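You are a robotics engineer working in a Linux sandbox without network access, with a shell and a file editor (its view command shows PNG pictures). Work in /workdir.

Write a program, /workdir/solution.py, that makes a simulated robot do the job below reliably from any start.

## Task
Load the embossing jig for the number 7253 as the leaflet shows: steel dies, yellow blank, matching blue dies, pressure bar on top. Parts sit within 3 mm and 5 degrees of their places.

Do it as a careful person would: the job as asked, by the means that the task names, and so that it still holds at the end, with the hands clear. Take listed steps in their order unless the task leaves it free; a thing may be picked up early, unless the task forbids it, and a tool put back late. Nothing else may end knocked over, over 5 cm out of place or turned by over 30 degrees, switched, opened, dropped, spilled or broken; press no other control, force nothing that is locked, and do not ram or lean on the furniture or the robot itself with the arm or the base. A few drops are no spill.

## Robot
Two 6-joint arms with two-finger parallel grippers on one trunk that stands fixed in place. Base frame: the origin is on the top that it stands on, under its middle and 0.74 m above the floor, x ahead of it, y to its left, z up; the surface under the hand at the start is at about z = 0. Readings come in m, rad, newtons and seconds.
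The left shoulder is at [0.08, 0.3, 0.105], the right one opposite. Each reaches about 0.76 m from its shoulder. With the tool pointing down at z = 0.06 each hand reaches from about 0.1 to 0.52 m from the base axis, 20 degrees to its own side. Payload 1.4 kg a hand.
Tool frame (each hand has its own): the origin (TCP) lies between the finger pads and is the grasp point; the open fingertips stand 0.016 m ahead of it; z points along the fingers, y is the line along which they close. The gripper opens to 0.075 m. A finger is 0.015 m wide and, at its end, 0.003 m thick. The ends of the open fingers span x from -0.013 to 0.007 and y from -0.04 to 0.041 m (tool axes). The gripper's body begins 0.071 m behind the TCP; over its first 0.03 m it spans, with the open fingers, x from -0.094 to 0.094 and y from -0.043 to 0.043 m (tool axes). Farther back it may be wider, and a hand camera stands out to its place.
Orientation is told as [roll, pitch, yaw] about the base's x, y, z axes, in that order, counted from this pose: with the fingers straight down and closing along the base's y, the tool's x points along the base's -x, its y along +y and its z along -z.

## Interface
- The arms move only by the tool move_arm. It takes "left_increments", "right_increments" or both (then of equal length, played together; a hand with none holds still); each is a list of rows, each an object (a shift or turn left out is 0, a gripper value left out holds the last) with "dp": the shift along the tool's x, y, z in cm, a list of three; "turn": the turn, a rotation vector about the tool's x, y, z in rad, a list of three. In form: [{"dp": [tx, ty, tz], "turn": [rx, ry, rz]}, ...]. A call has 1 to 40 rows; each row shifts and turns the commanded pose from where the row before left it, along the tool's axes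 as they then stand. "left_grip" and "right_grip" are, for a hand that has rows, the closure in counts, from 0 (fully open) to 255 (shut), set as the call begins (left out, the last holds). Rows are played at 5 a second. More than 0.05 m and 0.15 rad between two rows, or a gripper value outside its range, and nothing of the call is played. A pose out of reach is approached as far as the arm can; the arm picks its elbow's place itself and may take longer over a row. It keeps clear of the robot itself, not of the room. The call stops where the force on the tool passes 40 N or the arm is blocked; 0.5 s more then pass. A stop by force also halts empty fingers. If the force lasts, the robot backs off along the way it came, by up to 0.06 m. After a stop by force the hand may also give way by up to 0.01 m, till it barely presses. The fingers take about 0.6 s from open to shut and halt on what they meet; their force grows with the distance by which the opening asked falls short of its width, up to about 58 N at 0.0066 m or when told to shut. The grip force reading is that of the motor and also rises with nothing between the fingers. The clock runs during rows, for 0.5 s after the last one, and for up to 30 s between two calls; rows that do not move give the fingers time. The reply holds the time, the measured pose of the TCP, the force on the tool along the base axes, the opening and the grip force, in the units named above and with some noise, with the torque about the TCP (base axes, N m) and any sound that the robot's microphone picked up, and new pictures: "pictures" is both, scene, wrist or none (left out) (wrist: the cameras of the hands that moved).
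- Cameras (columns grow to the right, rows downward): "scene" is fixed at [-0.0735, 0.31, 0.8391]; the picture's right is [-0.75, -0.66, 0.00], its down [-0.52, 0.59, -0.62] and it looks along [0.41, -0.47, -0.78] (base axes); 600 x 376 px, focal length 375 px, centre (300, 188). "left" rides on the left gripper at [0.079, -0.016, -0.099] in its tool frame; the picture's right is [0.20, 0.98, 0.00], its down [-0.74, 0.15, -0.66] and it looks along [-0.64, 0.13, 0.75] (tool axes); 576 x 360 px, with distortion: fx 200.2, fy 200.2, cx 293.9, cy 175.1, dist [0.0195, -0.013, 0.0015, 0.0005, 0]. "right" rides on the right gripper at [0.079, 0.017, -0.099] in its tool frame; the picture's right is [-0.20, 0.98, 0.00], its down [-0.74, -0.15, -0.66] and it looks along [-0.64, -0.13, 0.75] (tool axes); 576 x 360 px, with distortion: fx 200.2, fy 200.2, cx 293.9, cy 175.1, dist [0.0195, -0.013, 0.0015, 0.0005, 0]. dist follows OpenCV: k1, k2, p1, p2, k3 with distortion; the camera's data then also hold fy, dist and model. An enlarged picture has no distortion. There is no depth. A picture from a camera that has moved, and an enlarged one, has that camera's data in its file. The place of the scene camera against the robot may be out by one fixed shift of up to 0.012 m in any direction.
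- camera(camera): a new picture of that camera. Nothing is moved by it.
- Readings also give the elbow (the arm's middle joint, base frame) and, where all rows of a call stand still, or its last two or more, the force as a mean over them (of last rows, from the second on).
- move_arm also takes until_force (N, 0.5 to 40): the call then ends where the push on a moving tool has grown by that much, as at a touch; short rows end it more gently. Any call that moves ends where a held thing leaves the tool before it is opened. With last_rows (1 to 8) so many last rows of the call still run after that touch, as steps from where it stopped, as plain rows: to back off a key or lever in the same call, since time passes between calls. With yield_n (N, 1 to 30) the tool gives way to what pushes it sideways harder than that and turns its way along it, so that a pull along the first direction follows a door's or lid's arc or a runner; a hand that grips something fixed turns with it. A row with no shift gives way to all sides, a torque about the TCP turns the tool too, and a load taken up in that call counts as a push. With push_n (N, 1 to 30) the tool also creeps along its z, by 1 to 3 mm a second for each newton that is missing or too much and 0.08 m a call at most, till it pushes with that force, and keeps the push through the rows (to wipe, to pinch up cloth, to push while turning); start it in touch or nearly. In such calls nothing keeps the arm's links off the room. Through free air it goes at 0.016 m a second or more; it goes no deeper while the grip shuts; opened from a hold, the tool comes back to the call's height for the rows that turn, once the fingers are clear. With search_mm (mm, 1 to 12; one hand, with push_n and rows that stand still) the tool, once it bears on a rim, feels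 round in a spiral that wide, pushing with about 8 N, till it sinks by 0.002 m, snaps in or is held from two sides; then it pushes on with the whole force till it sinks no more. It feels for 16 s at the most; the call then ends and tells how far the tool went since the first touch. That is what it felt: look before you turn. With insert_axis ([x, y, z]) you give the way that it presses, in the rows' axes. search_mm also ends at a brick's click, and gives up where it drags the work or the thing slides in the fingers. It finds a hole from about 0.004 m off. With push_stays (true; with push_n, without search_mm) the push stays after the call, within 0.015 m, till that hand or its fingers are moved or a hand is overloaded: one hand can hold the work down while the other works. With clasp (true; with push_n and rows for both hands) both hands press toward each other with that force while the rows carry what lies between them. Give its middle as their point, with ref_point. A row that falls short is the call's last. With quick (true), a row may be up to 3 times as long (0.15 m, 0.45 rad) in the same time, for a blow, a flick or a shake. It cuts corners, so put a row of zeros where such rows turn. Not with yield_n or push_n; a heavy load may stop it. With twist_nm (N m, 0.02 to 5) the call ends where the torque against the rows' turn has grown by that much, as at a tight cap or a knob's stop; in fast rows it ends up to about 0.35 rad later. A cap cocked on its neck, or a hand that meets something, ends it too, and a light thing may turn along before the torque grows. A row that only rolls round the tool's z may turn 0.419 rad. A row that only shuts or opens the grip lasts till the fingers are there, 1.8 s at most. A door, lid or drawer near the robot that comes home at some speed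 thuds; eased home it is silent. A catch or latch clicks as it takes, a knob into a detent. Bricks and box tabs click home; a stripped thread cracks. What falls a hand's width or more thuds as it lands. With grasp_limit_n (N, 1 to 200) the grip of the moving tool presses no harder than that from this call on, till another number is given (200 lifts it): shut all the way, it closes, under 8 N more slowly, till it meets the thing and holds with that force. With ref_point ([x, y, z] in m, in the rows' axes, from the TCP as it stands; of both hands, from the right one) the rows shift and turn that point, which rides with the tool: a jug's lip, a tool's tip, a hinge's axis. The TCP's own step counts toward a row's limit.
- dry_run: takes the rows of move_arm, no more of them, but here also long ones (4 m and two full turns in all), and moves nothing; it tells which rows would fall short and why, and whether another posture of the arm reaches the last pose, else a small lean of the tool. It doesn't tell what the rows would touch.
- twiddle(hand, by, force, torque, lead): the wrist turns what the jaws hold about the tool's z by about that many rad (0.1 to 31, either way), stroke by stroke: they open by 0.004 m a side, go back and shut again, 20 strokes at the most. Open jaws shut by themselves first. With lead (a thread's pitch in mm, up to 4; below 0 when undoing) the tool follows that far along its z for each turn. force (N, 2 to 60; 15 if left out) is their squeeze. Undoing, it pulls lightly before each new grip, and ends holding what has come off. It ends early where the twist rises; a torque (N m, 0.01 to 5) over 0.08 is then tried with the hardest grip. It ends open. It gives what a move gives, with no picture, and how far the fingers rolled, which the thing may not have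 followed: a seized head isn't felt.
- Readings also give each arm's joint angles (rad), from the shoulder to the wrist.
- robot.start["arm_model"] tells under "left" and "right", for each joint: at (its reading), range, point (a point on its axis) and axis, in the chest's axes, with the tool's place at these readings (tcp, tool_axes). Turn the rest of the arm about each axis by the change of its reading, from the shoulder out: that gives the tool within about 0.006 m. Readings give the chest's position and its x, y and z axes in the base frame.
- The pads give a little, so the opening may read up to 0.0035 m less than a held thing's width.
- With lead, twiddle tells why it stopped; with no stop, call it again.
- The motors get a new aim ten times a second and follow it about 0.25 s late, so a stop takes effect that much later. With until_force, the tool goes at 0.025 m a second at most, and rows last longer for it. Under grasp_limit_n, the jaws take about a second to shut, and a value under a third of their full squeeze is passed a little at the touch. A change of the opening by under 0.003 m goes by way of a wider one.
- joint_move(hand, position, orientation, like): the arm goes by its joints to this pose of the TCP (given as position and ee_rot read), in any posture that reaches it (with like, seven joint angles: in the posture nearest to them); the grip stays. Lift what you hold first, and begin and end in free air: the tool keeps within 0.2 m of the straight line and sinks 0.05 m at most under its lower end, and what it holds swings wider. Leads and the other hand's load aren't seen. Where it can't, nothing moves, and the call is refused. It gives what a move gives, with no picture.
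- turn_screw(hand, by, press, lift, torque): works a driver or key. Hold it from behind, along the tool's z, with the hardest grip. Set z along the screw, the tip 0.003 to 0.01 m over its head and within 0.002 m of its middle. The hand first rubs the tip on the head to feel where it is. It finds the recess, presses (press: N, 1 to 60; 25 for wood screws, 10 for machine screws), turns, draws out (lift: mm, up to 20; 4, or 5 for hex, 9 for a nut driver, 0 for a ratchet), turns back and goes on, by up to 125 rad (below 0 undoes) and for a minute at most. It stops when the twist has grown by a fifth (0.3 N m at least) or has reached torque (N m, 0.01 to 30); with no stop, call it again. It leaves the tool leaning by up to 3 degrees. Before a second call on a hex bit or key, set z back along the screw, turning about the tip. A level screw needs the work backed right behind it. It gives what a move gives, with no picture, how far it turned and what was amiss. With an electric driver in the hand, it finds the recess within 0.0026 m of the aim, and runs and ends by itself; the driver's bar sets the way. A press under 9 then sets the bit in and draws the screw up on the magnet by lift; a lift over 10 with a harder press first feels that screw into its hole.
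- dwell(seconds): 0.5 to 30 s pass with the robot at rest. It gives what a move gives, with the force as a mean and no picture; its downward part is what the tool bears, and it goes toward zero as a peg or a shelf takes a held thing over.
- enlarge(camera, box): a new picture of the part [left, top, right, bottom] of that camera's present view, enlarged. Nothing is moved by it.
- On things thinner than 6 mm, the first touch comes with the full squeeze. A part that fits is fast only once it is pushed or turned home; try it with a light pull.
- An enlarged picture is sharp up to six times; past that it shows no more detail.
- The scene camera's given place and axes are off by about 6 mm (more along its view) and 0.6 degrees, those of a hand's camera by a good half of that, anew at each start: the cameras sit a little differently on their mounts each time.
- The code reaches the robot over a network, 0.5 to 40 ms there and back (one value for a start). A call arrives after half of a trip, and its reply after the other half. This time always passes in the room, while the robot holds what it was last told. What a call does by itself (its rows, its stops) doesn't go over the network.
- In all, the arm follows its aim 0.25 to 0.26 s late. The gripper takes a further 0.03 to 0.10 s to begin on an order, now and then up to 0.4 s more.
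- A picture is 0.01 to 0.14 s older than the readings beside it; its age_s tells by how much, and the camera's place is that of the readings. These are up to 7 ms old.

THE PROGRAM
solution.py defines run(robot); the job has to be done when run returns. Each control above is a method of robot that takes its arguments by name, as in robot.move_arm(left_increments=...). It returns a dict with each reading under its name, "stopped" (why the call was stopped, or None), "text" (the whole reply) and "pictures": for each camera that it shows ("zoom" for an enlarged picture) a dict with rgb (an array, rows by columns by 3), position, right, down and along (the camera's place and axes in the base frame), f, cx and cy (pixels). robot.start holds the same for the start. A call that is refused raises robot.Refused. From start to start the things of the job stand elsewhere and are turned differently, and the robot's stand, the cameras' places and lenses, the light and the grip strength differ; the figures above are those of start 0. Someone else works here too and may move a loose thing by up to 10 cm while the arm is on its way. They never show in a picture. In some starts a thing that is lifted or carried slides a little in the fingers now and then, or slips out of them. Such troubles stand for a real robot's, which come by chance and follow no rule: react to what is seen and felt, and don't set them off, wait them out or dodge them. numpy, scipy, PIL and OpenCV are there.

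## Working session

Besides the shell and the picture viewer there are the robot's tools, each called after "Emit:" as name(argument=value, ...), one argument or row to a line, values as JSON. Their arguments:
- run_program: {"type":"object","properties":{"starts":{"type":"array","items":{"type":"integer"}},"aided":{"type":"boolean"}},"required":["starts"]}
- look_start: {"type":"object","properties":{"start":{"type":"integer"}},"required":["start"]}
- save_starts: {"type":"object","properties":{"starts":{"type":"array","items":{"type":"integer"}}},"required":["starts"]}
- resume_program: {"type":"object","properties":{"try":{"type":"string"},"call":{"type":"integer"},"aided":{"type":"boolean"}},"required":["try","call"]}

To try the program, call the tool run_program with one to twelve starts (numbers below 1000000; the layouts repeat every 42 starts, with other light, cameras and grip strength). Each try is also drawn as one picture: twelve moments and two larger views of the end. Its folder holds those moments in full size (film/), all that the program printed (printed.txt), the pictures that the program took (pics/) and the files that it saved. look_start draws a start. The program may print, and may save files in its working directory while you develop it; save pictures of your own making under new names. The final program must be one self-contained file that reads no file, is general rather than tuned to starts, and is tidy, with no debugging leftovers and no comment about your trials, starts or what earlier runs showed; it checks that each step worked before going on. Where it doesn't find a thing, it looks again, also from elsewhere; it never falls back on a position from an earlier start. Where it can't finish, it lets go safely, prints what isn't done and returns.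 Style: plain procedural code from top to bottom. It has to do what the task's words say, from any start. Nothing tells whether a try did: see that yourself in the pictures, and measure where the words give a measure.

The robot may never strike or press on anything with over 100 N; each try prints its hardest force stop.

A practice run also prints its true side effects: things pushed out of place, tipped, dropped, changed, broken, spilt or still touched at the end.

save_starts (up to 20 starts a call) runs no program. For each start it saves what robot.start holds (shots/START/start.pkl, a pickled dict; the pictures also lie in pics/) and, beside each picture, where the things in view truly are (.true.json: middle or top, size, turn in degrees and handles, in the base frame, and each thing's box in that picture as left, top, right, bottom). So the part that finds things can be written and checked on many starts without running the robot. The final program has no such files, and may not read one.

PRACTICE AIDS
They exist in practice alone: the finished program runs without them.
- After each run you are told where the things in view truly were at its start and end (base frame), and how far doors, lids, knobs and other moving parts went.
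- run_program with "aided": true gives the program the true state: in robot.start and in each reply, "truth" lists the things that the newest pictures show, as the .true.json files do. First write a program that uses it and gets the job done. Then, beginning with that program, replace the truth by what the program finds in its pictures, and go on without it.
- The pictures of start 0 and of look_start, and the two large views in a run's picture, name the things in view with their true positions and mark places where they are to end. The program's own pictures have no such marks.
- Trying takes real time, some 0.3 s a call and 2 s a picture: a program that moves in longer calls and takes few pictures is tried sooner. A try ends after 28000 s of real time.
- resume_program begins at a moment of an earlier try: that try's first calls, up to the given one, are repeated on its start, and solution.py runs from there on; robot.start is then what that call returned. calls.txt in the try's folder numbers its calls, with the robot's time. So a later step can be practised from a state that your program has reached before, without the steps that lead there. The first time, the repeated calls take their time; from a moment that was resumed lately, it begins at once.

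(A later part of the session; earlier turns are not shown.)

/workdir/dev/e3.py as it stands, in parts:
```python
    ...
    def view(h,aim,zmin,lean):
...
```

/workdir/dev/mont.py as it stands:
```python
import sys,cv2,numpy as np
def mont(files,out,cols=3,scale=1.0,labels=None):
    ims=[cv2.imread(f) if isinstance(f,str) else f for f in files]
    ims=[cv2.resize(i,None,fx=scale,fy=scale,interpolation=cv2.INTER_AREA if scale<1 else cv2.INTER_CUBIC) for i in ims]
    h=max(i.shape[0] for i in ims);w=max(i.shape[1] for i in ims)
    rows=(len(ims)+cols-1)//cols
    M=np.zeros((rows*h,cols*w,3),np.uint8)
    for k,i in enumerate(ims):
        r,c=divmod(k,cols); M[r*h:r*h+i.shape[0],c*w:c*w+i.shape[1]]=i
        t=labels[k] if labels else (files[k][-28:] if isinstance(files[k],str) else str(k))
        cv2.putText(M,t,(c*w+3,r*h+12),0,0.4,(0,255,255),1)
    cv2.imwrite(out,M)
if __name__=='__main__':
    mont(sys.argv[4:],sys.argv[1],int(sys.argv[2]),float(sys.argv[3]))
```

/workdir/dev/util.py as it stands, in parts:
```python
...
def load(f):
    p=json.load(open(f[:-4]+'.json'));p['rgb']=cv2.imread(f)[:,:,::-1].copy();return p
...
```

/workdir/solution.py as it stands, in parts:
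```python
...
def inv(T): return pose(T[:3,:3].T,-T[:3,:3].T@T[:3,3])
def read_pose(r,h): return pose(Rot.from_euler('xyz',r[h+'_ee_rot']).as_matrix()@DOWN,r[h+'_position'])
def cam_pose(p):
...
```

```bash
cd /workdir/dev/src; cat > a_geometry.py <<'E'
"""Loads the embossing jig: steel dies, yellow blank, blue dies, pressure bar.

The hand cameras find the things and measure their poses by fitting edge models to the pictures. Each part is
picked up, turned or handed over by way of the table where the arms need that, steered over its pins by sight
and lowered. Lengths are in metres, angles in radians, poses are 4 x 4 matrices in the base frame.
"""
from functools import lru_cache
from itertools import product
from types import SimpleNamespace

import cv2
import numpy as np
from scipy.spatial.transform import Rotation

# ---------------------------------------------------------------- the things
# A thing's frame has its origin under its middle. A part's x runs across it and its y along it, toward the top
# of the digit. The jig's x runs along it and its y away from the yellow stripe.

NUMBER = '7253'
ORDER = ['steel ' + d for d in NUMBER] + ['blank'] + ['blue ' + d for d in NUMBER] + ['bar']
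SIZE = {'jig': (0.29, 0.1, 0.016), 'steel': (0.032, 0.068, 0.014), 'blue': (0.032, 0.068, 0.014),
        'blank': (0.045, 0.22, 0.001), 'bar': (0.018, 0.26, 0.014)}
COLOUR = {'jig': 'green', 'steel': 'grey', 'blue': 'blue', 'blank': 'yellow', 'bar': 'red'}
SEAT = {'steel': 0.016, 'blank': 0.032, 'blue': 0.033, 'bar': 0.047}
BATTEN, RELIEF, PIN_TOP, POST_TOP = 0.018, 0.002, 0.045, 0.0655
# Holes as (y, radius); pins and posts as (x, y, radius, radius of the tip, top).
HOLES = {'steel': [(0.026, 0.00325), (-0.026, 0.00235)], 'blue': [(0.026, 0.00325), (-0.026, 0.00235)],
         'bar': [(0.117, 0.0055), (-0.117, 0.0055)]}
PINS = [(x, y, radius, tip, PIN_TOP) for x in (-0.075, -0.025, 0.025, 0.075)
        for y, radius, tip in ((0.026, 0.0027, 0.0021), (-0.026, 0.00175, 0.0013))]
PINS += [(x, 0.0, 0.00465, 0.0037, POST_TOP) for x in (-0.117, 0.117)]
# Outlines of the digits, anticlockwise, in tenths of a millimetre.
DIGITS = {
    '7': """102,149 -102,149 -102,100 45,100 2,33 -32,-29 -53,-94 -58,-149 3,-149 7,-103 18,-57 30,-25 52,21
            102,102""",
    '2': """-57,138 -73,127 -87,111 -97,88 -100,69 -44,65 -35,86 -24,99 -7,105 10,105 23,101 34,91 39,78 39,55
            32,38 23,26 3,6 -51,-38 -90,-84 -104,-109 -104,-149 103,-149 103,-104 -33,-104 -19,-79 9,-54 62,-11
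            86,19 94,34 98,51 97,87 89,109 81,120 65,134 49,142 20,150 -25,148""",
    '5': """-88,149 -98,-16 -42,-16 -33,-7 -18,1 -9,3 15,1 30,-7 39,-18 46,-38 46,-57 38,-82 26,-94 10,-101
            -11,-102 -32,-95 -41,-86 -50,-68 -106,-73 -101,-95 -93,-110 -76,-128 -47,-143 -17,-150 13,-150
            43,-142 71,-127 88,-109 98,-92 105,-69 106,-28 98,1 85,21 73,32 54,43 26,50 -4,49 -41,34 -36,106
            89,106 89,149""",
    '3': """12,150 -24,147 -56,137 -84,113 -93,98 -99,69 -45,65 -37,86 -25,97 -10,103 3,103 23,98 31,90 38,74
            36,49 22,33 8,27 -31,24 -31,-21 7,-21 32,-31 44,-48 45,-69 39,-86 23,-99 -5,-103 -30,-94 -42,-80
            -48,-63 -105,-67 -102,-85 -93,-106 -84,-119 -63,-136 -37,-146 -19,-150 29,-148 59,-139 76,-128
            89,-115 103,-80 104,-59 101,-41 88,-19 76,-9 44,5 76,23 87,36 96,63 96,83 84,115 67,132 45,143"""}
DIGITS = {d: np.array([p.split(',') for p in text.split()], float) / 1e4 for d, text in DIGITS.items()}

# ---------------------------------------------------------------- the arms
# Joints: turn of the base, shoulder, elbow, wrist pitch, wrist side tilt, roll.

HANDS = ('left', 'right')
SIDE = {'left': 1, 'right': -1}
BASE = {hand: np.array([0.06, 0.3 * SIDE[hand], 0.105]) for hand in HANDS}
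SHOULDER, UPPER_ARM, FOREARM, KINK, WRIST = 0.02, 0.264, np.hypot(0.245, 0.06), np.arctan2(0.06, 0.245), 0.074
TOOL = np.array([0.044, 0.0, 0.1663])
LIMITS = np.array([[-2.58, 2.58], [-1.536, 2.059], [KINK + 0.15, 3.054], [-1.536, 1.536], [-1.535, 1.535],
                   [-2.059, 2.059]])
DOWN = np.diag([-1.0, 1.0, -1.0])
FRICTION = np.radians([0.08, 0.42, 0.45, 0.17, 0.14, 0.15])
OPEN = 0.075


def rotation(vector):
    return cv2.Rodrigues(np.asarray(vector, float).reshape(3, 1))[0]


def turn_of(matrix):
    return Rotation.from_matrix(matrix[:3, :3]).as_rotvec()


def rx(angle):
    return rotation([angle, 0, 0])


def ry(angle):
    return rotation([0, angle, 0])


def rz(angle):
    return rotation([0, 0, angle])


def pose(axes=np.eye(3), place=(0, 0, 0)):
    result = np.eye(4)
    result[:3, :3], result[:3, 3] = axes, place
    return result


def inverse(frame):
    return pose(frame[:3, :3].T, -frame[:3, :3].T @ frame[:3, 3])


def apply(frame, points):
    return np.asarray(points, float) @ frame[:3, :3].T + frame[:3, 3]


def raised(frame, height):
    return pose(frame[:3, :3], frame[:3, 3] + [0, 0, height])


def yaw_of(frame):
    return np.arctan2(frame[1, 0], frame[0, 0])


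def tilt_of(frame):
    return np.arccos(np.clip(frame[2, 2], -1, 1))


def lying(x, y, z, yaw):
    return pose(rz(yaw), [x, y, z])


def wrap(angle):
    return (angle + np.pi) % (2 * np.pi) - np.pi


def unit(vectors):
    return vectors / (np.linalg.norm(vectors, axis=-1, keepdims=True) + 1e-12)


def ramp(value, zero, one):
    return np.clip((value - zero) / (one - zero), 0, 1)


def kind_of(name):
    return name.split()[0]


def corners(name, margin=0.0):
    width, length, height = SIZE[kind_of(name)]
    return np.array(list(product((-width / 2 - margin, width / 2 + margin),
                                 (-length / 2 - margin, length / 2 + margin), (0, height))))


def slots(name):
    """The poses in the jig's frame that are right for a part."""
    kind = kind_of(name)
    if kind in ('steel', 'blue'):
        return [lying(0.05 * (NUMBER.index(name[-1]) - 1.5), 0, SEAT[kind], 0)]
    return [lying(0, 0, SEAT[kind], yaw) for yaw in (np.pi / 2, -np.pi / 2)]


def forward(hand, joints):
    base, shoulder, elbow, wrist, side, roll = joints
    forearm, pitch = shoulder + elbow - KINK, shoulder + elbow + wrist - np.pi
    out = SHOULDER + UPPER_ARM * np.sin(shoulder) + FOREARM * np.sin(forearm) - WRIST * np.sin(pitch)
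    up = UPPER_ARM * np.cos(shoulder) + FOREARM * np.cos(forearm) - WRIST * np.cos(pitch)
    axes = rz(base) @ ry(pitch) @ rx(side) @ rz(roll) @ DOWN
    return pose(axes, BASE[hand] + [out * np.cos(base), out * np.sin(base), up] + axes @ TOOL)


def joints_for(hand, tool):
    """The joints for a tool pose; beyond its reach the arm is stretched toward it."""
    wrist = tool[:3, 3] - tool[:3, :3] @ TOOL - BASE[hand]
    base = np.arctan2(wrist[1], wrist[0])
    axes = rz(-base) @ tool[:3, :3] @ DOWN
    side, pitch = -np.arcsin(np.clip(axes[1, 2], -1, 1)), np.arctan2(axes[0, 2], axes[2, 2])
    out, up = np.hypot(wrist[0], wrist[1]) - SHOULDER + WRIST * np.sin(pitch), wrist[2] + WRIST * np.cos(pitch)
    bend = np.arccos(np.clip((out ** 2 + up ** 2 - UPPER_ARM ** 2 - FOREARM ** 2) / (2 * UPPER_ARM * FOREARM), -1, 1))
    shoulder = np.arctan2(out, up) - np.arctan2(FOREARM * np.sin(bend), UPPER_ARM + FOREARM * np.cos(bend))
    return np.array([base, shoulder, bend + KINK, np.pi + pitch - shoulder - bend - KINK, side,
                     np.arctan2(axes[1, 0], axes[1, 1])])


E
cat > b_vision.py <<'E'
# ---------------------------------------------------------------- pictures

def picture_pose(picture):
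    u, _, vt = np.linalg.svd(np.array([picture['right'], picture['down'], picture['along']], float).T)
    return pose(u @ vt, picture['position'])


def make_view(picture, camera_pose, cast):
    """A picture with its camera and a map for each colour; the table sets the white balance, kept in cast."""
    rgb = picture['rgb'].astype(np.float32)
    log = np.log(cv2.GaussianBlur(rgb, (0, 0), 0.7) + 6)
    u, v, light = log[..., 0] - log[..., 1], log[..., 2] - log[..., 1], log.mean(2)
    wood = (u > 0.15) & (u < 0.6) & (v < -0.15) & (v > -0.65) & (log[..., 1] > 3.6)
    if wood.mean() > 0.3:
        cast[:] = np.clip([np.median(u[wood]) - 0.33, np.median(v[wood]) + 0.38], -0.1, 0.1)
    u, v = u - cast[0], v - cast[1]
    light = light - (np.median(light[wood]) if wood.mean() > 0.08 else np.log(100))
    neutral = ramp(np.maximum(abs(u - 0.02), abs(v + 0.03)), 0.22, 0.13)
    maps = {'green': ramp(-u - v, 0.1, 0.24) * ramp(u, 0.14, 0.02) * ramp(v, -0.7, -0.55),
            'yellow': ramp(v, -0.6, -0.85) * ramp(u, 0.5, 0.38) * ramp(light, -0.35, -0.1),
            'red': ramp(u + 0.85 * v, 0.18, 0.4) * ramp(u, 0.3, 0.45),
            'blue': ramp(v - u, 0.25, 0.55),
            'grey': neutral * ramp(light, 0.5, 0.25),
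            'white': neutral * ramp(light, 0.15, 0.45),
            'table': ramp(u, 0.14, 0.22) * ramp(v, -0.14, -0.24) * ramp(v, -0.8, -0.65) * ramp(u + 0.85 * v, 0.3, 0.18)}
    return SimpleNamespace(rgb=rgb, maps={name: m.astype(np.float32) for name, m in maps.items()}, pose=camera_pose,
                           f=picture['f'], centre=np.array([picture['cx'], picture['cy']]),
                           clear=np.ones(rgb.shape[:2], np.float32))


def project(view, points):
    local = (np.asarray(points) - view.pose[:3, 3]) @ view.pose[:3, :3]
    return view.f * local[..., :2] / np.maximum(local[..., 2:], 1e-3) + view.centre


def sample(image, pixels):
    at = np.clip(pixels - 0.5, -1e4, 1e4).astype(np.float32)
    return cv2.remap(image, at[..., 0], at[..., 1], cv2.INTER_LINEAR)


def cover(view, points):
    """Marks what a convex body hides in the picture."""
    local = (points - view.pose[:3, 3]) @ view.pose[:3, :3]
    pixels = np.clip(project(view, points[local[:, 2] > 0.005]), -2e4, 2e4).astype(np.int32)
    if len(pixels) > 2:
        cv2.fillConvexPoly(view.clear, cv2.convexHull(pixels), 0)


def cover_hand(view, tool, opening):
    sections = [(0.017, -0.009, 0.009, 0.005), (-0.005, -0.016, 0.014, 0.010), (-0.048, -0.05, 0.025, 0.03),
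                (-0.075, -0.09, 0.025, 0.03)]
    for side, pair in product((-1, 1), zip(sections, sections[1:])):
        cover(view, apply(tool, [(x, side * (opening / 2 + y), z) for z, back, front, thick in pair
                                 for x in (back, front) for y in (-0.001, thick)]))
    cover(view, apply(tool, list(product((-0.1, 0.03), (-0.07, 0.07), (-0.069, -0.16)))))


# ---------------------------------------------------------------- edge models and their fit

def trace(polygon, z, step, trim=0.0):
    """Points along an anticlockwise polygon, with their outward normals."""
    points, normals = [], []
    for a, b in zip(polygon, np.roll(polygon, -1, 0)):
        length, along = np.linalg.norm(b - a) - 2 * trim, unit(b - a)
        count = max(1, round(length / step))
        for s in trim + (np.arange(count) + 0.5) / count * length:
            points.append([*(a + along * s), z])
            normals.append([along[1], -along[0], 0])
    return np.array(points), np.array(normals)


def rectangle(width, length):
    return np.array([(-1, -1), (1, -1), (1, 1), (-1, 1)]) * [width / 2, length / 2]


@lru_cache(None)
def outlines(name):
    kind = kind_of(name)
    width, length, height = SIZE[kind]
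    lines = {'top': trace(rectangle(width, length), height, 0.002 if kind in ('steel', 'blue') else 0.003, 0.004)}
    if kind == 'jig':
        lines['stripe'] = trace(rectangle(0.2, 0.006) + [0, -0.045], height, 0.003, 0.001)
    if kind in HOLES:
        ring = np.array([[np.cos(a), np.sin(a), 0] for a in np.arange(20) * np.pi / 10])
        lines['holes'] = (np.vstack([[0, y, height] + radius * ring for y, radius in HOLES[kind]]),
                          np.vstack([-ring, -ring]))
    if kind == 'steel':
        lines['digit'] = trace(DIGITS[name[-1]], height + RELIEF, 0.0015)
    if kind == 'blue':
        points, normals = trace(DIGITS[name[-1]], height, 0.0015, 0.0002)
        lines['digit'] = (points + 0.00095 * normals, -normals)
    return lines


def pin_edges(eye):
    points, tangents, normals = [], [], []
    for x, y, radius, tip, top in PINS:
        if np.hypot(x - eye[0], y - eye[1]) > 0.4 * (eye[2] - top):
            away = unit(np.array([x - eye[0], y - eye[1], 0]))
            across = np.array([away[1], -away[0], 0])
            for side, depth in product((-1, 1), (0.0035, 0.005, 0.007, 0.009)):
                points.append([x, y, top - depth] + side * radius * across)
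                tangents.append([0, 0, 1])
                normals.append(side * across)
            for angle in (-0.5, -0.17, 0.17, 0.5):
                normals.append(away * np.cos(angle) + across * np.sin(angle))
                points.append([x, y, top] + tip * normals[-1])
                tangents.append(np.cross([0, 0, 1], normals[-1]))
    return [np.reshape(rows, (-1, 3)) for rows in (points, tangents, normals)]


def edges(name, eye, pinned=False):
    """What a thing shows to an eye in its frame: (points, tangents, normals away from the colour, colour, rule)."""
    kind, lines = kind_of(name), outlines(name)
    colour, rounding = COLOUR[kind], 0.0012 if kind == 'jig' else 0.0

    def flat(points, normals, shade, rule):
        return points, np.cross([0, 0, 1], normals), normals, shade, rule

    points, normals = lines['top']
    near, tangents = ((eye - points) * normals).sum(1) > 0, np.cross([0, 0, 1], normals)
    rim = points - rounding * (normals + [0, 0, 1])
    rim[near, 2] = 0.6 * rounding
    out = unit(np.cross(tangents, rim - eye))
    out *= np.sign((out * (normals + np.outer(np.where(near, -1, 1), [0, 0, 1]))).sum(1))[:, None]
    rim += rounding * out
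    found = [(rim[part], tangents[part], out[part], colour, rule) for part, rule in ((~near, 'rim'), (near, 'foot'))]
    if kind == 'jig':
        return found + [flat(*lines['stripe'], 'yellow', 'rim'), (*pin_edges(eye), 'green', 'pin')]
    if kind != 'blank':
        found.append(flat(points[near], normals[near], colour, 'crease'))
    if kind in HOLES and not pinned:
        found.append(flat(*lines['holes'], colour, 'hole'))
    if kind == 'blue':
        found.append(flat(*lines['digit'], colour, 'hole'))
    if kind == 'steel':
        points, normals = lines['digit']
        far = ((eye - points) * normals).sum(1) < 0.1 * eye[2]
        found.append(flat(points[far], normals[far], 'white', 'rim'))
    return found


def hidden(points, eye, name, frame):
    """Which points a part at this frame hides from the eye."""
    box = corners(name, 0.0015)
    start, end = apply(inverse(frame), points), apply(inverse(frame), eye)
    times = (np.array([box.min(0), box.max(0) + [0, 0, 0.001]])[:, None] - start) / (end - start + 1e-9)
    return np.maximum(times.min(0).max(1), 0) < np.minimum(times.max(0).min(1), 1)


def seek(view, pixels, normals, colour, rule, reach):
    """How far along its normal each edge lies in the picture, and how sure that is."""
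    steps = np.arange(-np.ceil(reach) - 4, np.ceil(reach) + 4.01, 0.5)
    at = pixels[:, None] + normals[:, None] * steps[None, :, None]
    rgb, member = sample(view.rgb, at), sample(view.maps[colour], at)
    inner, outer, light = member[:, 3:-13], member[:, 13:-3], rgb.mean(2) + 8
    slope, drop = np.linalg.norm(rgb[:, 9:-7] - rgb[:, 7:-9], axis=2), np.log(light[:, 4:-12] / light[:, 12:-4])
    if rule == 'hole':
        likely = inner * ramp(drop, 0.05, 0.3)
    elif rule == 'crease':
        likely = inner * ramp(abs(drop), 0.03, 0.2)
    elif rule == 'pin':
        likely = (1 - inner) * np.maximum(outer, ramp(drop, 0.1, 0.4))
    elif (colour, rule) == ('grey', 'foot'):
        likely = ramp(-drop, 0.05, 0.3) * (1 - outer)
    else:
        likely = inner * (1 - outer)
    steps, contrast = steps[8:-8], slope / (light[:, 8:-8] + 20)
    peak = np.zeros(slope.shape, bool)
    peak[:, 1:-1] = (slope[:, 1:-1] >= slope[:, :-2]) & (slope[:, 1:-1] > slope[:, 2:]) & (contrast[:, 1:-1] > 0.03)
    score = peak * likely * np.sqrt(np.minimum(contrast, 0.5)) * np.exp(-0.7 * (steps / reach) ** 2)
    row, best = np.arange(len(score)), np.clip(score.argmax(1), 2, len(steps) - 3)
    hump = np.stack([slope[row, best + d] for d in range(-2, 3)], 1)
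    hump = np.maximum(hump - 0.5 * hump[:, 2:3], 0) + 1e-9
    sure = (score[row, best] > 0) * likely[row, best] * ramp(contrast[row, best], 0.02, 0.12)
    return steps[best] + 0.5 * hump @ np.arange(-2, 3) / hump.sum(1), sure * (0.5 if rule == 'foot' else 1)


def edge_rows(view, name, frame, reach, riders, screens):
    """For each visible edge point: how a motion of the thing shifts it in the picture, its offset, its weight."""
    eye, rows = view.pose[:3, 3], [np.zeros((0, 8))]
    pieces = {name: frame, **{part: frame @ seat for part, seat in riders.items()}}
    for piece, where in pieces.items():
        for points, tangents, normals, colour, rule in edges(piece, apply(inverse(where), eye), piece != name):
            if not len(points):
                continue
            world = apply(where, points)
            pixels = project(view, world)
            seen = sample(view.clear, pixels[None])[0] > 0.99
            for other, there in {**pieces, **screens}.items():
                if other not in (piece, 'jig') and seen.any():
                    seen &= ~hidden(world, eye, other, there)
            if not seen.any():
                continue
            world, pixels, axes = world[seen], pixels[seen], where[:3, :3].T
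            along = unit(project(view, world + 1e-4 * tangents[seen] @ axes) - pixels)
            across = np.c_[along[:, 1], -along[:, 0]]
            across *= np.sign(((project(view, world + 1e-4 * normals[seen] @ axes) - pixels) * across).sum(1))[:, None]
            local = (world - eye) @ view.pose[:3, :3]
            shift = np.c_[across, -(across * local[:, :2]).sum(1) / local[:, 2]] * view.f / local[:, 2:]
            shift = shift @ view.pose[:3, :3].T
            rows.append(np.c_[shift, np.cross(world - frame[:3, 3], shift),
                              np.transpose(seek(view, pixels, across, colour, rule, reach))])
    return np.vstack(rows)


def fit(views, name, guess, spread, doubt, riders={}, screens={}):
    """The pose near the guess at which a thing's edges lie on those in the pictures.

    spread is how far x, y, z and the turns about them may be from the guess, doubt how far its edges may be.
    riders are parts that sit on the thing (in its frame), screens are parts that may hide it.
    """
    frame, prior = guess.copy(), np.diag(1 / np.square(spread))
    scales = [view.f / np.linalg.norm(view.pose[:3, 3] - guess[:3, 3]) for view in views]
    for level in doubt * 0.65 ** np.arange(int(np.log(doubt * max(scales) / 2) / np.log(1 / 0.65)) + 3):
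        reaches = [np.clip(level * scale, 2, 40) for scale in scales]
        blocks = [edge_rows(view, name, frame, reach, riders, screens) for view, reach in zip(views, reaches)]
        rows, reach = np.vstack(blocks), np.repeat(reaches, [len(block) for block in blocks])
        if len(rows) < 30:
            return SimpleNamespace(pose=guess, quality=0.0)
        slopes, offsets, sure = rows[:, :6], rows[:, 6], rows[:, 7]
        done, step = np.r_[frame[:3, 3] - guess[:3, 3], turn_of(frame[:3, :3] @ guess[:3, :3].T)], np.zeros(6)
        for width in (0.6, 0.4, 0.3, 0.2, 0.2):
            weight = sure / (1 + ((offsets - slopes @ step) / (width * reach)) ** 2) ** 2 * 4 / reach ** 2
            information = slopes.T @ (slopes * weight[:, None])
            step = np.linalg.solve(information + prior, slopes.T @ (weight * offsets) - prior @ done)
        frame = pose(rotation(step[3:]) @ frame[:3, :3], frame[:3, 3] + step[:3])
    good = (sure > 0.15) & (abs(offsets - slopes @ step) < 1)
    return SimpleNamespace(pose=frame, quality=good.mean(), count=good.sum(),
                           error=np.linalg.inv(information + np.eye(6)))


# ---------------------------------------------------------------- finding things in a picture

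def ground(centre, half, step, z):
    """A grid of points on a level plane; its rows run along y and its columns along x."""
    x, y = (c + np.arange(-round(h / step), round(h / step) + 1) * step for c, h in zip(centre, half))
    return np.dstack([*np.meshgrid(x, y), np.full((len(y), len(x)), z)])


def disc(diameter):
    return cv2.getStructuringElement(cv2.MORPH_ELLIPSE, (diameter | 1,) * 2)


def overhead(view, image, grid):
    """An image of the view as it lies on the grid, without what is hidden or seen too flat."""
    rays = grid - view.pose[:3, 3]
    steep = -rays[..., 2] > 0.3 * np.linalg.norm(rays, axis=2)
    return sample(image * view.clear, project(view, grid)) * steep


def long_guesses(view, name, z):
    """Poses of the patches that have the colour and the size of the jig, the blank or the bar."""
    grid = ground((0.4, 0), (0.6, 1.0), 0.002, z + SIZE[name][2] / 2)
    patch = (overhead(view, view.maps[COLOUR[name]], grid) > 0.5).astype(np.uint8)
    patch = cv2.morphologyEx(patch, cv2.MORPH_CLOSE, disc(9))
    guesses, (short, long) = [], sorted(SIZE[name][:2])
    for contour in cv2.findContours(patch, cv2.RETR_EXTERNAL, cv2.CHAIN_APPROX_SIMPLE)[0]:
        (x, y), (a, b), angle = cv2.minAreaRect(grid[contour[:, 0, 1], contour[:, 0, 0], :2].astype(np.float32))
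        if 0.8 < max(a, b) / long < 1.3 and 0.7 * short < min(a, b) < 1.25 * short + 0.025:
            yaw = np.radians(angle) + (0 if (a > b) == (name == 'jig') else np.pi / 2)
            guesses += [lying(x, y, z, yaw + flip) for flip in ((0, np.pi) if name == 'jig' else (0,))]
    return guesses


def die_spots(view, kind):
    """Places where a die of this kind may lie."""
    grid = ground((0.4, 0), (0.6, 1.0), 0.002, 0.012)
    body = overhead(view, view.maps[COLOUR[kind]], grid)
    if kind == 'steel':
        digit = cv2.GaussianBlur(overhead(view, view.maps['white'], grid), (0, 0), 4)
        body = cv2.GaussianBlur(body, (0, 0), 8)
        score = digit * (digit > 0.08) * (digit < 0.6) * (body > 0.15)
    else:
        score = cv2.GaussianBlur(body, (0, 0), 9)
        score *= score > 0.25
    return grid[(score > 0) & (score == cv2.dilate(score.astype(np.float32), disc(21)))]


@lru_cache(None)
def die_pattern(name, degrees):
    """A die's top at 1 mm a pixel: how bright the body, the digit and the surroundings are, and where it is."""
    pattern, mask = np.zeros((2, 81, 81), np.float32)

    def paint(image, polygon, value):
        points = polygon @ rz(np.radians(degrees))[:2, :2].T * 1000 + 40
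        cv2.fillPoly(image, [np.round(points * 16).astype(np.int32)], value, shift=4)

    paint(pattern, rectangle(0.031, 0.067), 1.0)
    paint(pattern, DIGITS[name[-1]], -1.0 if kind_of(name) == 'steel' else -0.5)
    paint(mask, rectangle(0.044, 0.08), 1.0)
    pattern = cv2.GaussianBlur(pattern, (0, 0), 1.0)
    pattern = (pattern - pattern[mask > 0].mean()) * mask
    return pattern / np.linalg.norm(pattern)


def die_guesses(view, kind, spot):
    """(name, pose) of the dies that match the picture best around a spot."""
    grid = ground(spot[:2], (0.058, 0.058), 0.001, 0.015)
    body = overhead(view, view.maps[COLOUR[kind]], grid)
    if kind == 'steel':
        face = body - overhead(view, view.maps['white'], grid)
    else:
        blue = overhead(view, view.rgb[..., 2], grid)
        top = np.percentile(blue[body > 0.5], 70) if (body > 0.5).any() else 255
        face = body * ramp(blue, 0.4 * top, 0.9 * top)
    ranked = []
    for digit, degrees in product(NUMBER, range(0, 360, 8)):
        name = f'{kind} {digit}'
        match = cv2.matchTemplate(face.astype(np.float32), die_pattern(name, degrees), cv2.TM_CCORR)
        _, score, _, (column, row) = cv2.minMaxLoc(match)
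        ranked.append((score, name, lying(*grid[row + 40, column + 40, :2], 0, np.radians(degrees))))
    guesses = []
    for _, name, frame in sorted(ranked, key=lambda entry: -entry[0]):
        if not any(name == other and np.cos(yaw_of(frame) - yaw_of(there)) > 0 for other, there in guesses):
            guesses.append((name, frame))
    return guesses[:3]


def fingertip(view, point):
    """The direction of a fingertip that shows against the bare table near this point, in the camera's axes."""
    size = int(0.016 * view.f / np.linalg.norm(point - view.pose[:3, 3]))
    left, top = (project(view, point) - size).astype(int)
    window = np.s_[max(top, 0):top + 2 * size, max(left, 0):left + 2 * size]
    table, warmth = view.maps['table'][window] > 0.5, view.rgb[window][..., 0] - view.rgb[window][..., 2]
    if table.shape != (2 * size, 2 * size) or table.mean() < 0.55 or table[:size // 3].mean() < 0.98:
        return None
    finger = cv2.resize(warmth, None, fx=4, fy=4, interpolation=cv2.INTER_CUBIC) < 0.55 * np.median(warmth[table])
    _, labels, stats, _ = cv2.connectedComponentsWithStats(finger.astype(np.uint8))
    if len(stats) < 2:
        return None
    rows, columns = np.nonzero(labels == 1 + stats[1:, cv2.CC_STAT_AREA].argmax())
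    apex = rows < rows.min() + size // 3
    widest = max(np.ptp(columns[rows == row]) for row in np.unique(rows[rows < rows.min() + 2 * size]))
    if widest > 2.2 * size or rows.max() < 8 * size - 2:
        return None
    pixel = [left + (columns[apex].mean() + 0.5) / 4, top + rows.min() / 4]
    return unit(np.r_[(pixel - view.centre) / view.f, 1])


E
cat > ../build.sh <<'E'
#!/bin/bash
# build.sh [extra dev files]
cd /workdir/dev; cat src/[a-z]_*.py > sol.py; cat sol.py "$@" > ../solution.py
E
chmod +x ../build.sh; ../build.sh; cd ..; cat > u1.py <<'E'
from sol import *
import pickle,time
from mont import mont
np.set_printoptions(precision=2,suppress=True,linewidth=170)
D,items=pickle.load(open('../tmp/digits.pkl','rb'));ims=[]
for k,I in enumerate(items):
    p=I['pic'];V=make_view(p,picture_pose(p),np.zeros(2));kind=I['name'][:-1];t=time.time()
    sp=die_spots(V,kind);sp=[s for s in sp if np.hypot(*(s-I['T'][:3,3])[:2])<0.03]
    if not sp: print(k,'no spot');continue
    out=[]
    for n,g in die_guesses(V,kind,sp[0]):
        f=fit([V],n,g,[.02,.02,.02,.07,.07,.3],0.005);out.append((n,round(f.quality,2),(1000*(f.pose[:3,3]-I['T'][:3,3])).round(1)))
    print(k,I['name'],len(sp),*out[0],[o[:2] for o in out[1:]],'%.2fs'%(time.time()-t))
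E
python3 u1.py | sed 's/np.float64//g'
```

```text
0 steel7 1 steel 7 0.86 [ 0.1 -0.1  0. ] [('steel 2', (0.6)), ('steel 2', (0.59))] 0.35s
1 steel7 1 steel 7 0.78 [ 0.4 -0.1  0.6] [('steel 2', (0.54)), ('steel 2', (0.53))] 0.28s
2 steel7 1 steel 7 0.87 [ 0.2  0.4 -0.4] [('steel 2', (0.68)), ('steel 2', (0.64))] 0.27s
3 steel2 1 steel 2 0.71 [-0.5 -0.8  1.2] [('steel 3', (0.6)), ('steel 3', (0.46))] 0.28s
4 steel2 1 steel 2 0.78 [-0.1 -0.1  0.2] [('steel 2', (0.57)), ('steel 3', (0.67))] 0.27s
5 steel2 1 steel 2 0.78 [ 0.1 -0.  -0.2] [('steel 2', (0.53)), ('steel 3', (0.63))] 0.28s
6 steel5 1 steel 5 0.77 [-0.6  0.1 -0.9] [('steel 5', (0.47)), ('steel 3', (0.6))] 0.28s
7 steel3 1 steel 3 0.86 [-0.   0.  -0.1] [('steel 5', (0.66)), ('steel 2', (0.73))] 0.28s
8 steel3 1 steel 3 0.88 [ 0.1 -0.1  0. ] [('steel 2', (0.77)), ('steel 5', (0.75))] 0.28s
9 blue7 1 blue 7 0.76 [0. 0. 0.] [('blue 2', (0.61)), ('blue 3', (0.58))] 0.26s
10 blue7 1 blue 7 0.74 [0.1 0.  0.1] [('blue 2', (0.5)), ('blue 2', (0.52))] 0.25s
11 blue7 1 blue 7 0.83 [-0.  0.  0.] [('blue 2', (0.63)), ('blue 3', (0.62))] 0.23s
12 blue2 1 blue 2 0.73 [0.1 0.4 0.2] [('blue 3', (0.65)), ('blue 3', (0.51))] 0.23s
13 blue5 1 blue 5 0.73 [ 0.  -0.  -0.1] [('blue 5', (0.55)), ('blue 3', (0.58))] 0.24s
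14 blue5 1 blue 5 0.74 [-0.   0.   0.2] [('blue 5', (0.49)), ('blue 3', (0.57))] 0.24s
15 blue5 1 blue 5 0.7 [-0.1 -0.3  0.2] [('blue 5', (0.59)), ('blue 3', (0.57))] 0.24s
16 blue3 1 blue 3 0.7 [-0.  0.  0.] [('blue 2', (0.64)), ('blue 5', (0.57))] 0.22s
17 blue3 1 blue 3 0.59 [ 0. -0. -0.] [('blue 2', (0.54)), ('blue 5', (0.5))] 0.24s
18 blue3 1 blue 3 0.85 [ 0.   0.  -0.1] [('blue 5', (0.67)), ('blue 2', (0.71))] 0.23s
19 steel7 1 steel 7 0.72 [-0.1  0.  -0.4] [('steel 2', (0.66)), ('steel 2', (0.55))] 0.26s
20 steel2 1 steel 2 0.79 [-0.   0.   0.1] [('steel 3', (0.72)), ('steel 2', (0.58))] 0.26s
21 steel2 1 steel 2 0.81 [-0.   0.1 -0.2] [('steel 3', (0.62)), ('steel 3', (0.56))] 0.27s
22 steel2 1 steel 2 0.88 [ 0.3  0.2 -0.3] [('steel 3', (0.7)), ('steel 7', (0.68))] 0.27s
23 steel5 1 steel 5 0.86 [-0.3 -0.3 -0.8] [('steel 5', (0.58)), ('steel 3', (0.7))] 0.27s
24 steel5 1 steel 5 0.82 [ 0.2 -0.  -0.1] [('steel 5', (0.59)), ('steel 3', (0.76))] 0.27s
25 steel3 1 steel 3 0.76 [-0.7  0.2  1. ] [('steel 2', (0.59)), ('steel 5', (0.59))] 0.27s
26 steel3 1 steel 7 0.61 [0.1 0.  0. ] [('steel 3', (0.78)), ('steel 7', (0.62))] 0.27s
27 blue7 1 blue 7 0.9 [ 0.  0. -0.] [('blue 2', (0.69)), ('blue 2', (0.58))] 0.24s
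28 blue2 1 blue 2 0.62 [0.  0.7 0.7] [('blue 3', (0.57)), ('blue 7', (0.59))] 0.23s
29 blue2 1 blue 2 0.79 [-0.1  0.   0.1] [('blue 3', (0.64)), ('blue 3', (0.57))] 0.23s
30 blue5 1 blue 5 0.81 [ 0.1  0.1 -0.1] [('blue 3', (0.69)), ('blue 3', (0.59))] 0.25s
31 blue3 1 blue 3 0.8 [ 0.  0. -0.] [('blue 2', (0.69)), ('blue 5', (0.65))] 0.24s
32 blue3 1 blue 3 0.81 [ 0.   0.  -0.1] [('blue 2', (0.72)), ('blue 5', (0.63))] 0.24s
33 blue3 1 blue 3 0.73 [0.  1.2 2.7] [('blue 2', (0.59)), ('blue 5', (0.55))] 0.26s
34 steel7 1 steel 7 0.89 [ 0.1  0.  -0.1] [('steel 2', (0.68)), ('steel 2', (0.68))] 0.29s
35 steel7 1 steel 7 0.85 [-0.   0.  -0.1] [('steel 2', (0.68)), ('steel 2', (0.7))] 0.28s
36 steel7 1 steel 7 0.85 [-0. -0. -0.] [('steel 2', (0.67)), ('steel 2', (0.64))] 0.27s
37 steel2 1 steel 2 0.85 [ 0.3 -0.1 -0.5] [('steel 3', (0.7)), ('steel 2', (0.53))] 0.28s
38 steel2 1 steel 2 0.8 [-0.1 -0.1 -0.3] [('steel 3', (0.69)), ('steel 7', (0.65))] 0.28s
39 steel5 1 steel 5 0.8 [-0.  -0.1 -0.1] [('steel 5', (0.49)), ('steel 3', (0.64))] 0.28s
40 steel5 1 steel 5 0.84 [-0.3 -0.3 -0.3] [('steel 5', (0.48)), ('steel 3', (0.63))] 0.27s
41 steel5 1 steel 5 0.91 [ 0.  -0.1 -0. ] [('steel 5', (0.64)), ('steel 3', (0.78))] 0.27s
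42 steel3 1 steel 3 0.81 [ 0.1 -0.1 -0.2] [('steel 5', (0.65)), ('steel 2', (0.69))] 0.27s
43 blue7 1 blue 7 0.81 [-0. -0. -0.] [('blue 2', (0.69)), ('blue 2', (0.49))] 0.23s
44 blue2 1 blue 2 0.74 [-0.  -0.  -0.2] [('blue 3', (0.63)), ('blue 3', (0.66))] 0.25s
45 blue2 1 blue 2 0.72 [ 0.1  0.1 -0.1] [('blue 3', (0.59)), ('blue 3', (0.53))] 0.23s
46 blue5 1 blue 5 0.72 [ 0.3  0.  -0.1] [('blue 3', (0.61)), ('blue 5', (0.49))] 0.22s
47 blue3 1 blue 3 0.8 [ 0.  -0.1  0. ] [('blue 2', (0.68)), ('blue 3', (0.63))] 0.24s
48 blue3 1 blue 3 0.85 [ 0. -0. -0.] [('blue 2', (0.75)), ('blue 5', (0.7))] 0.23s
```

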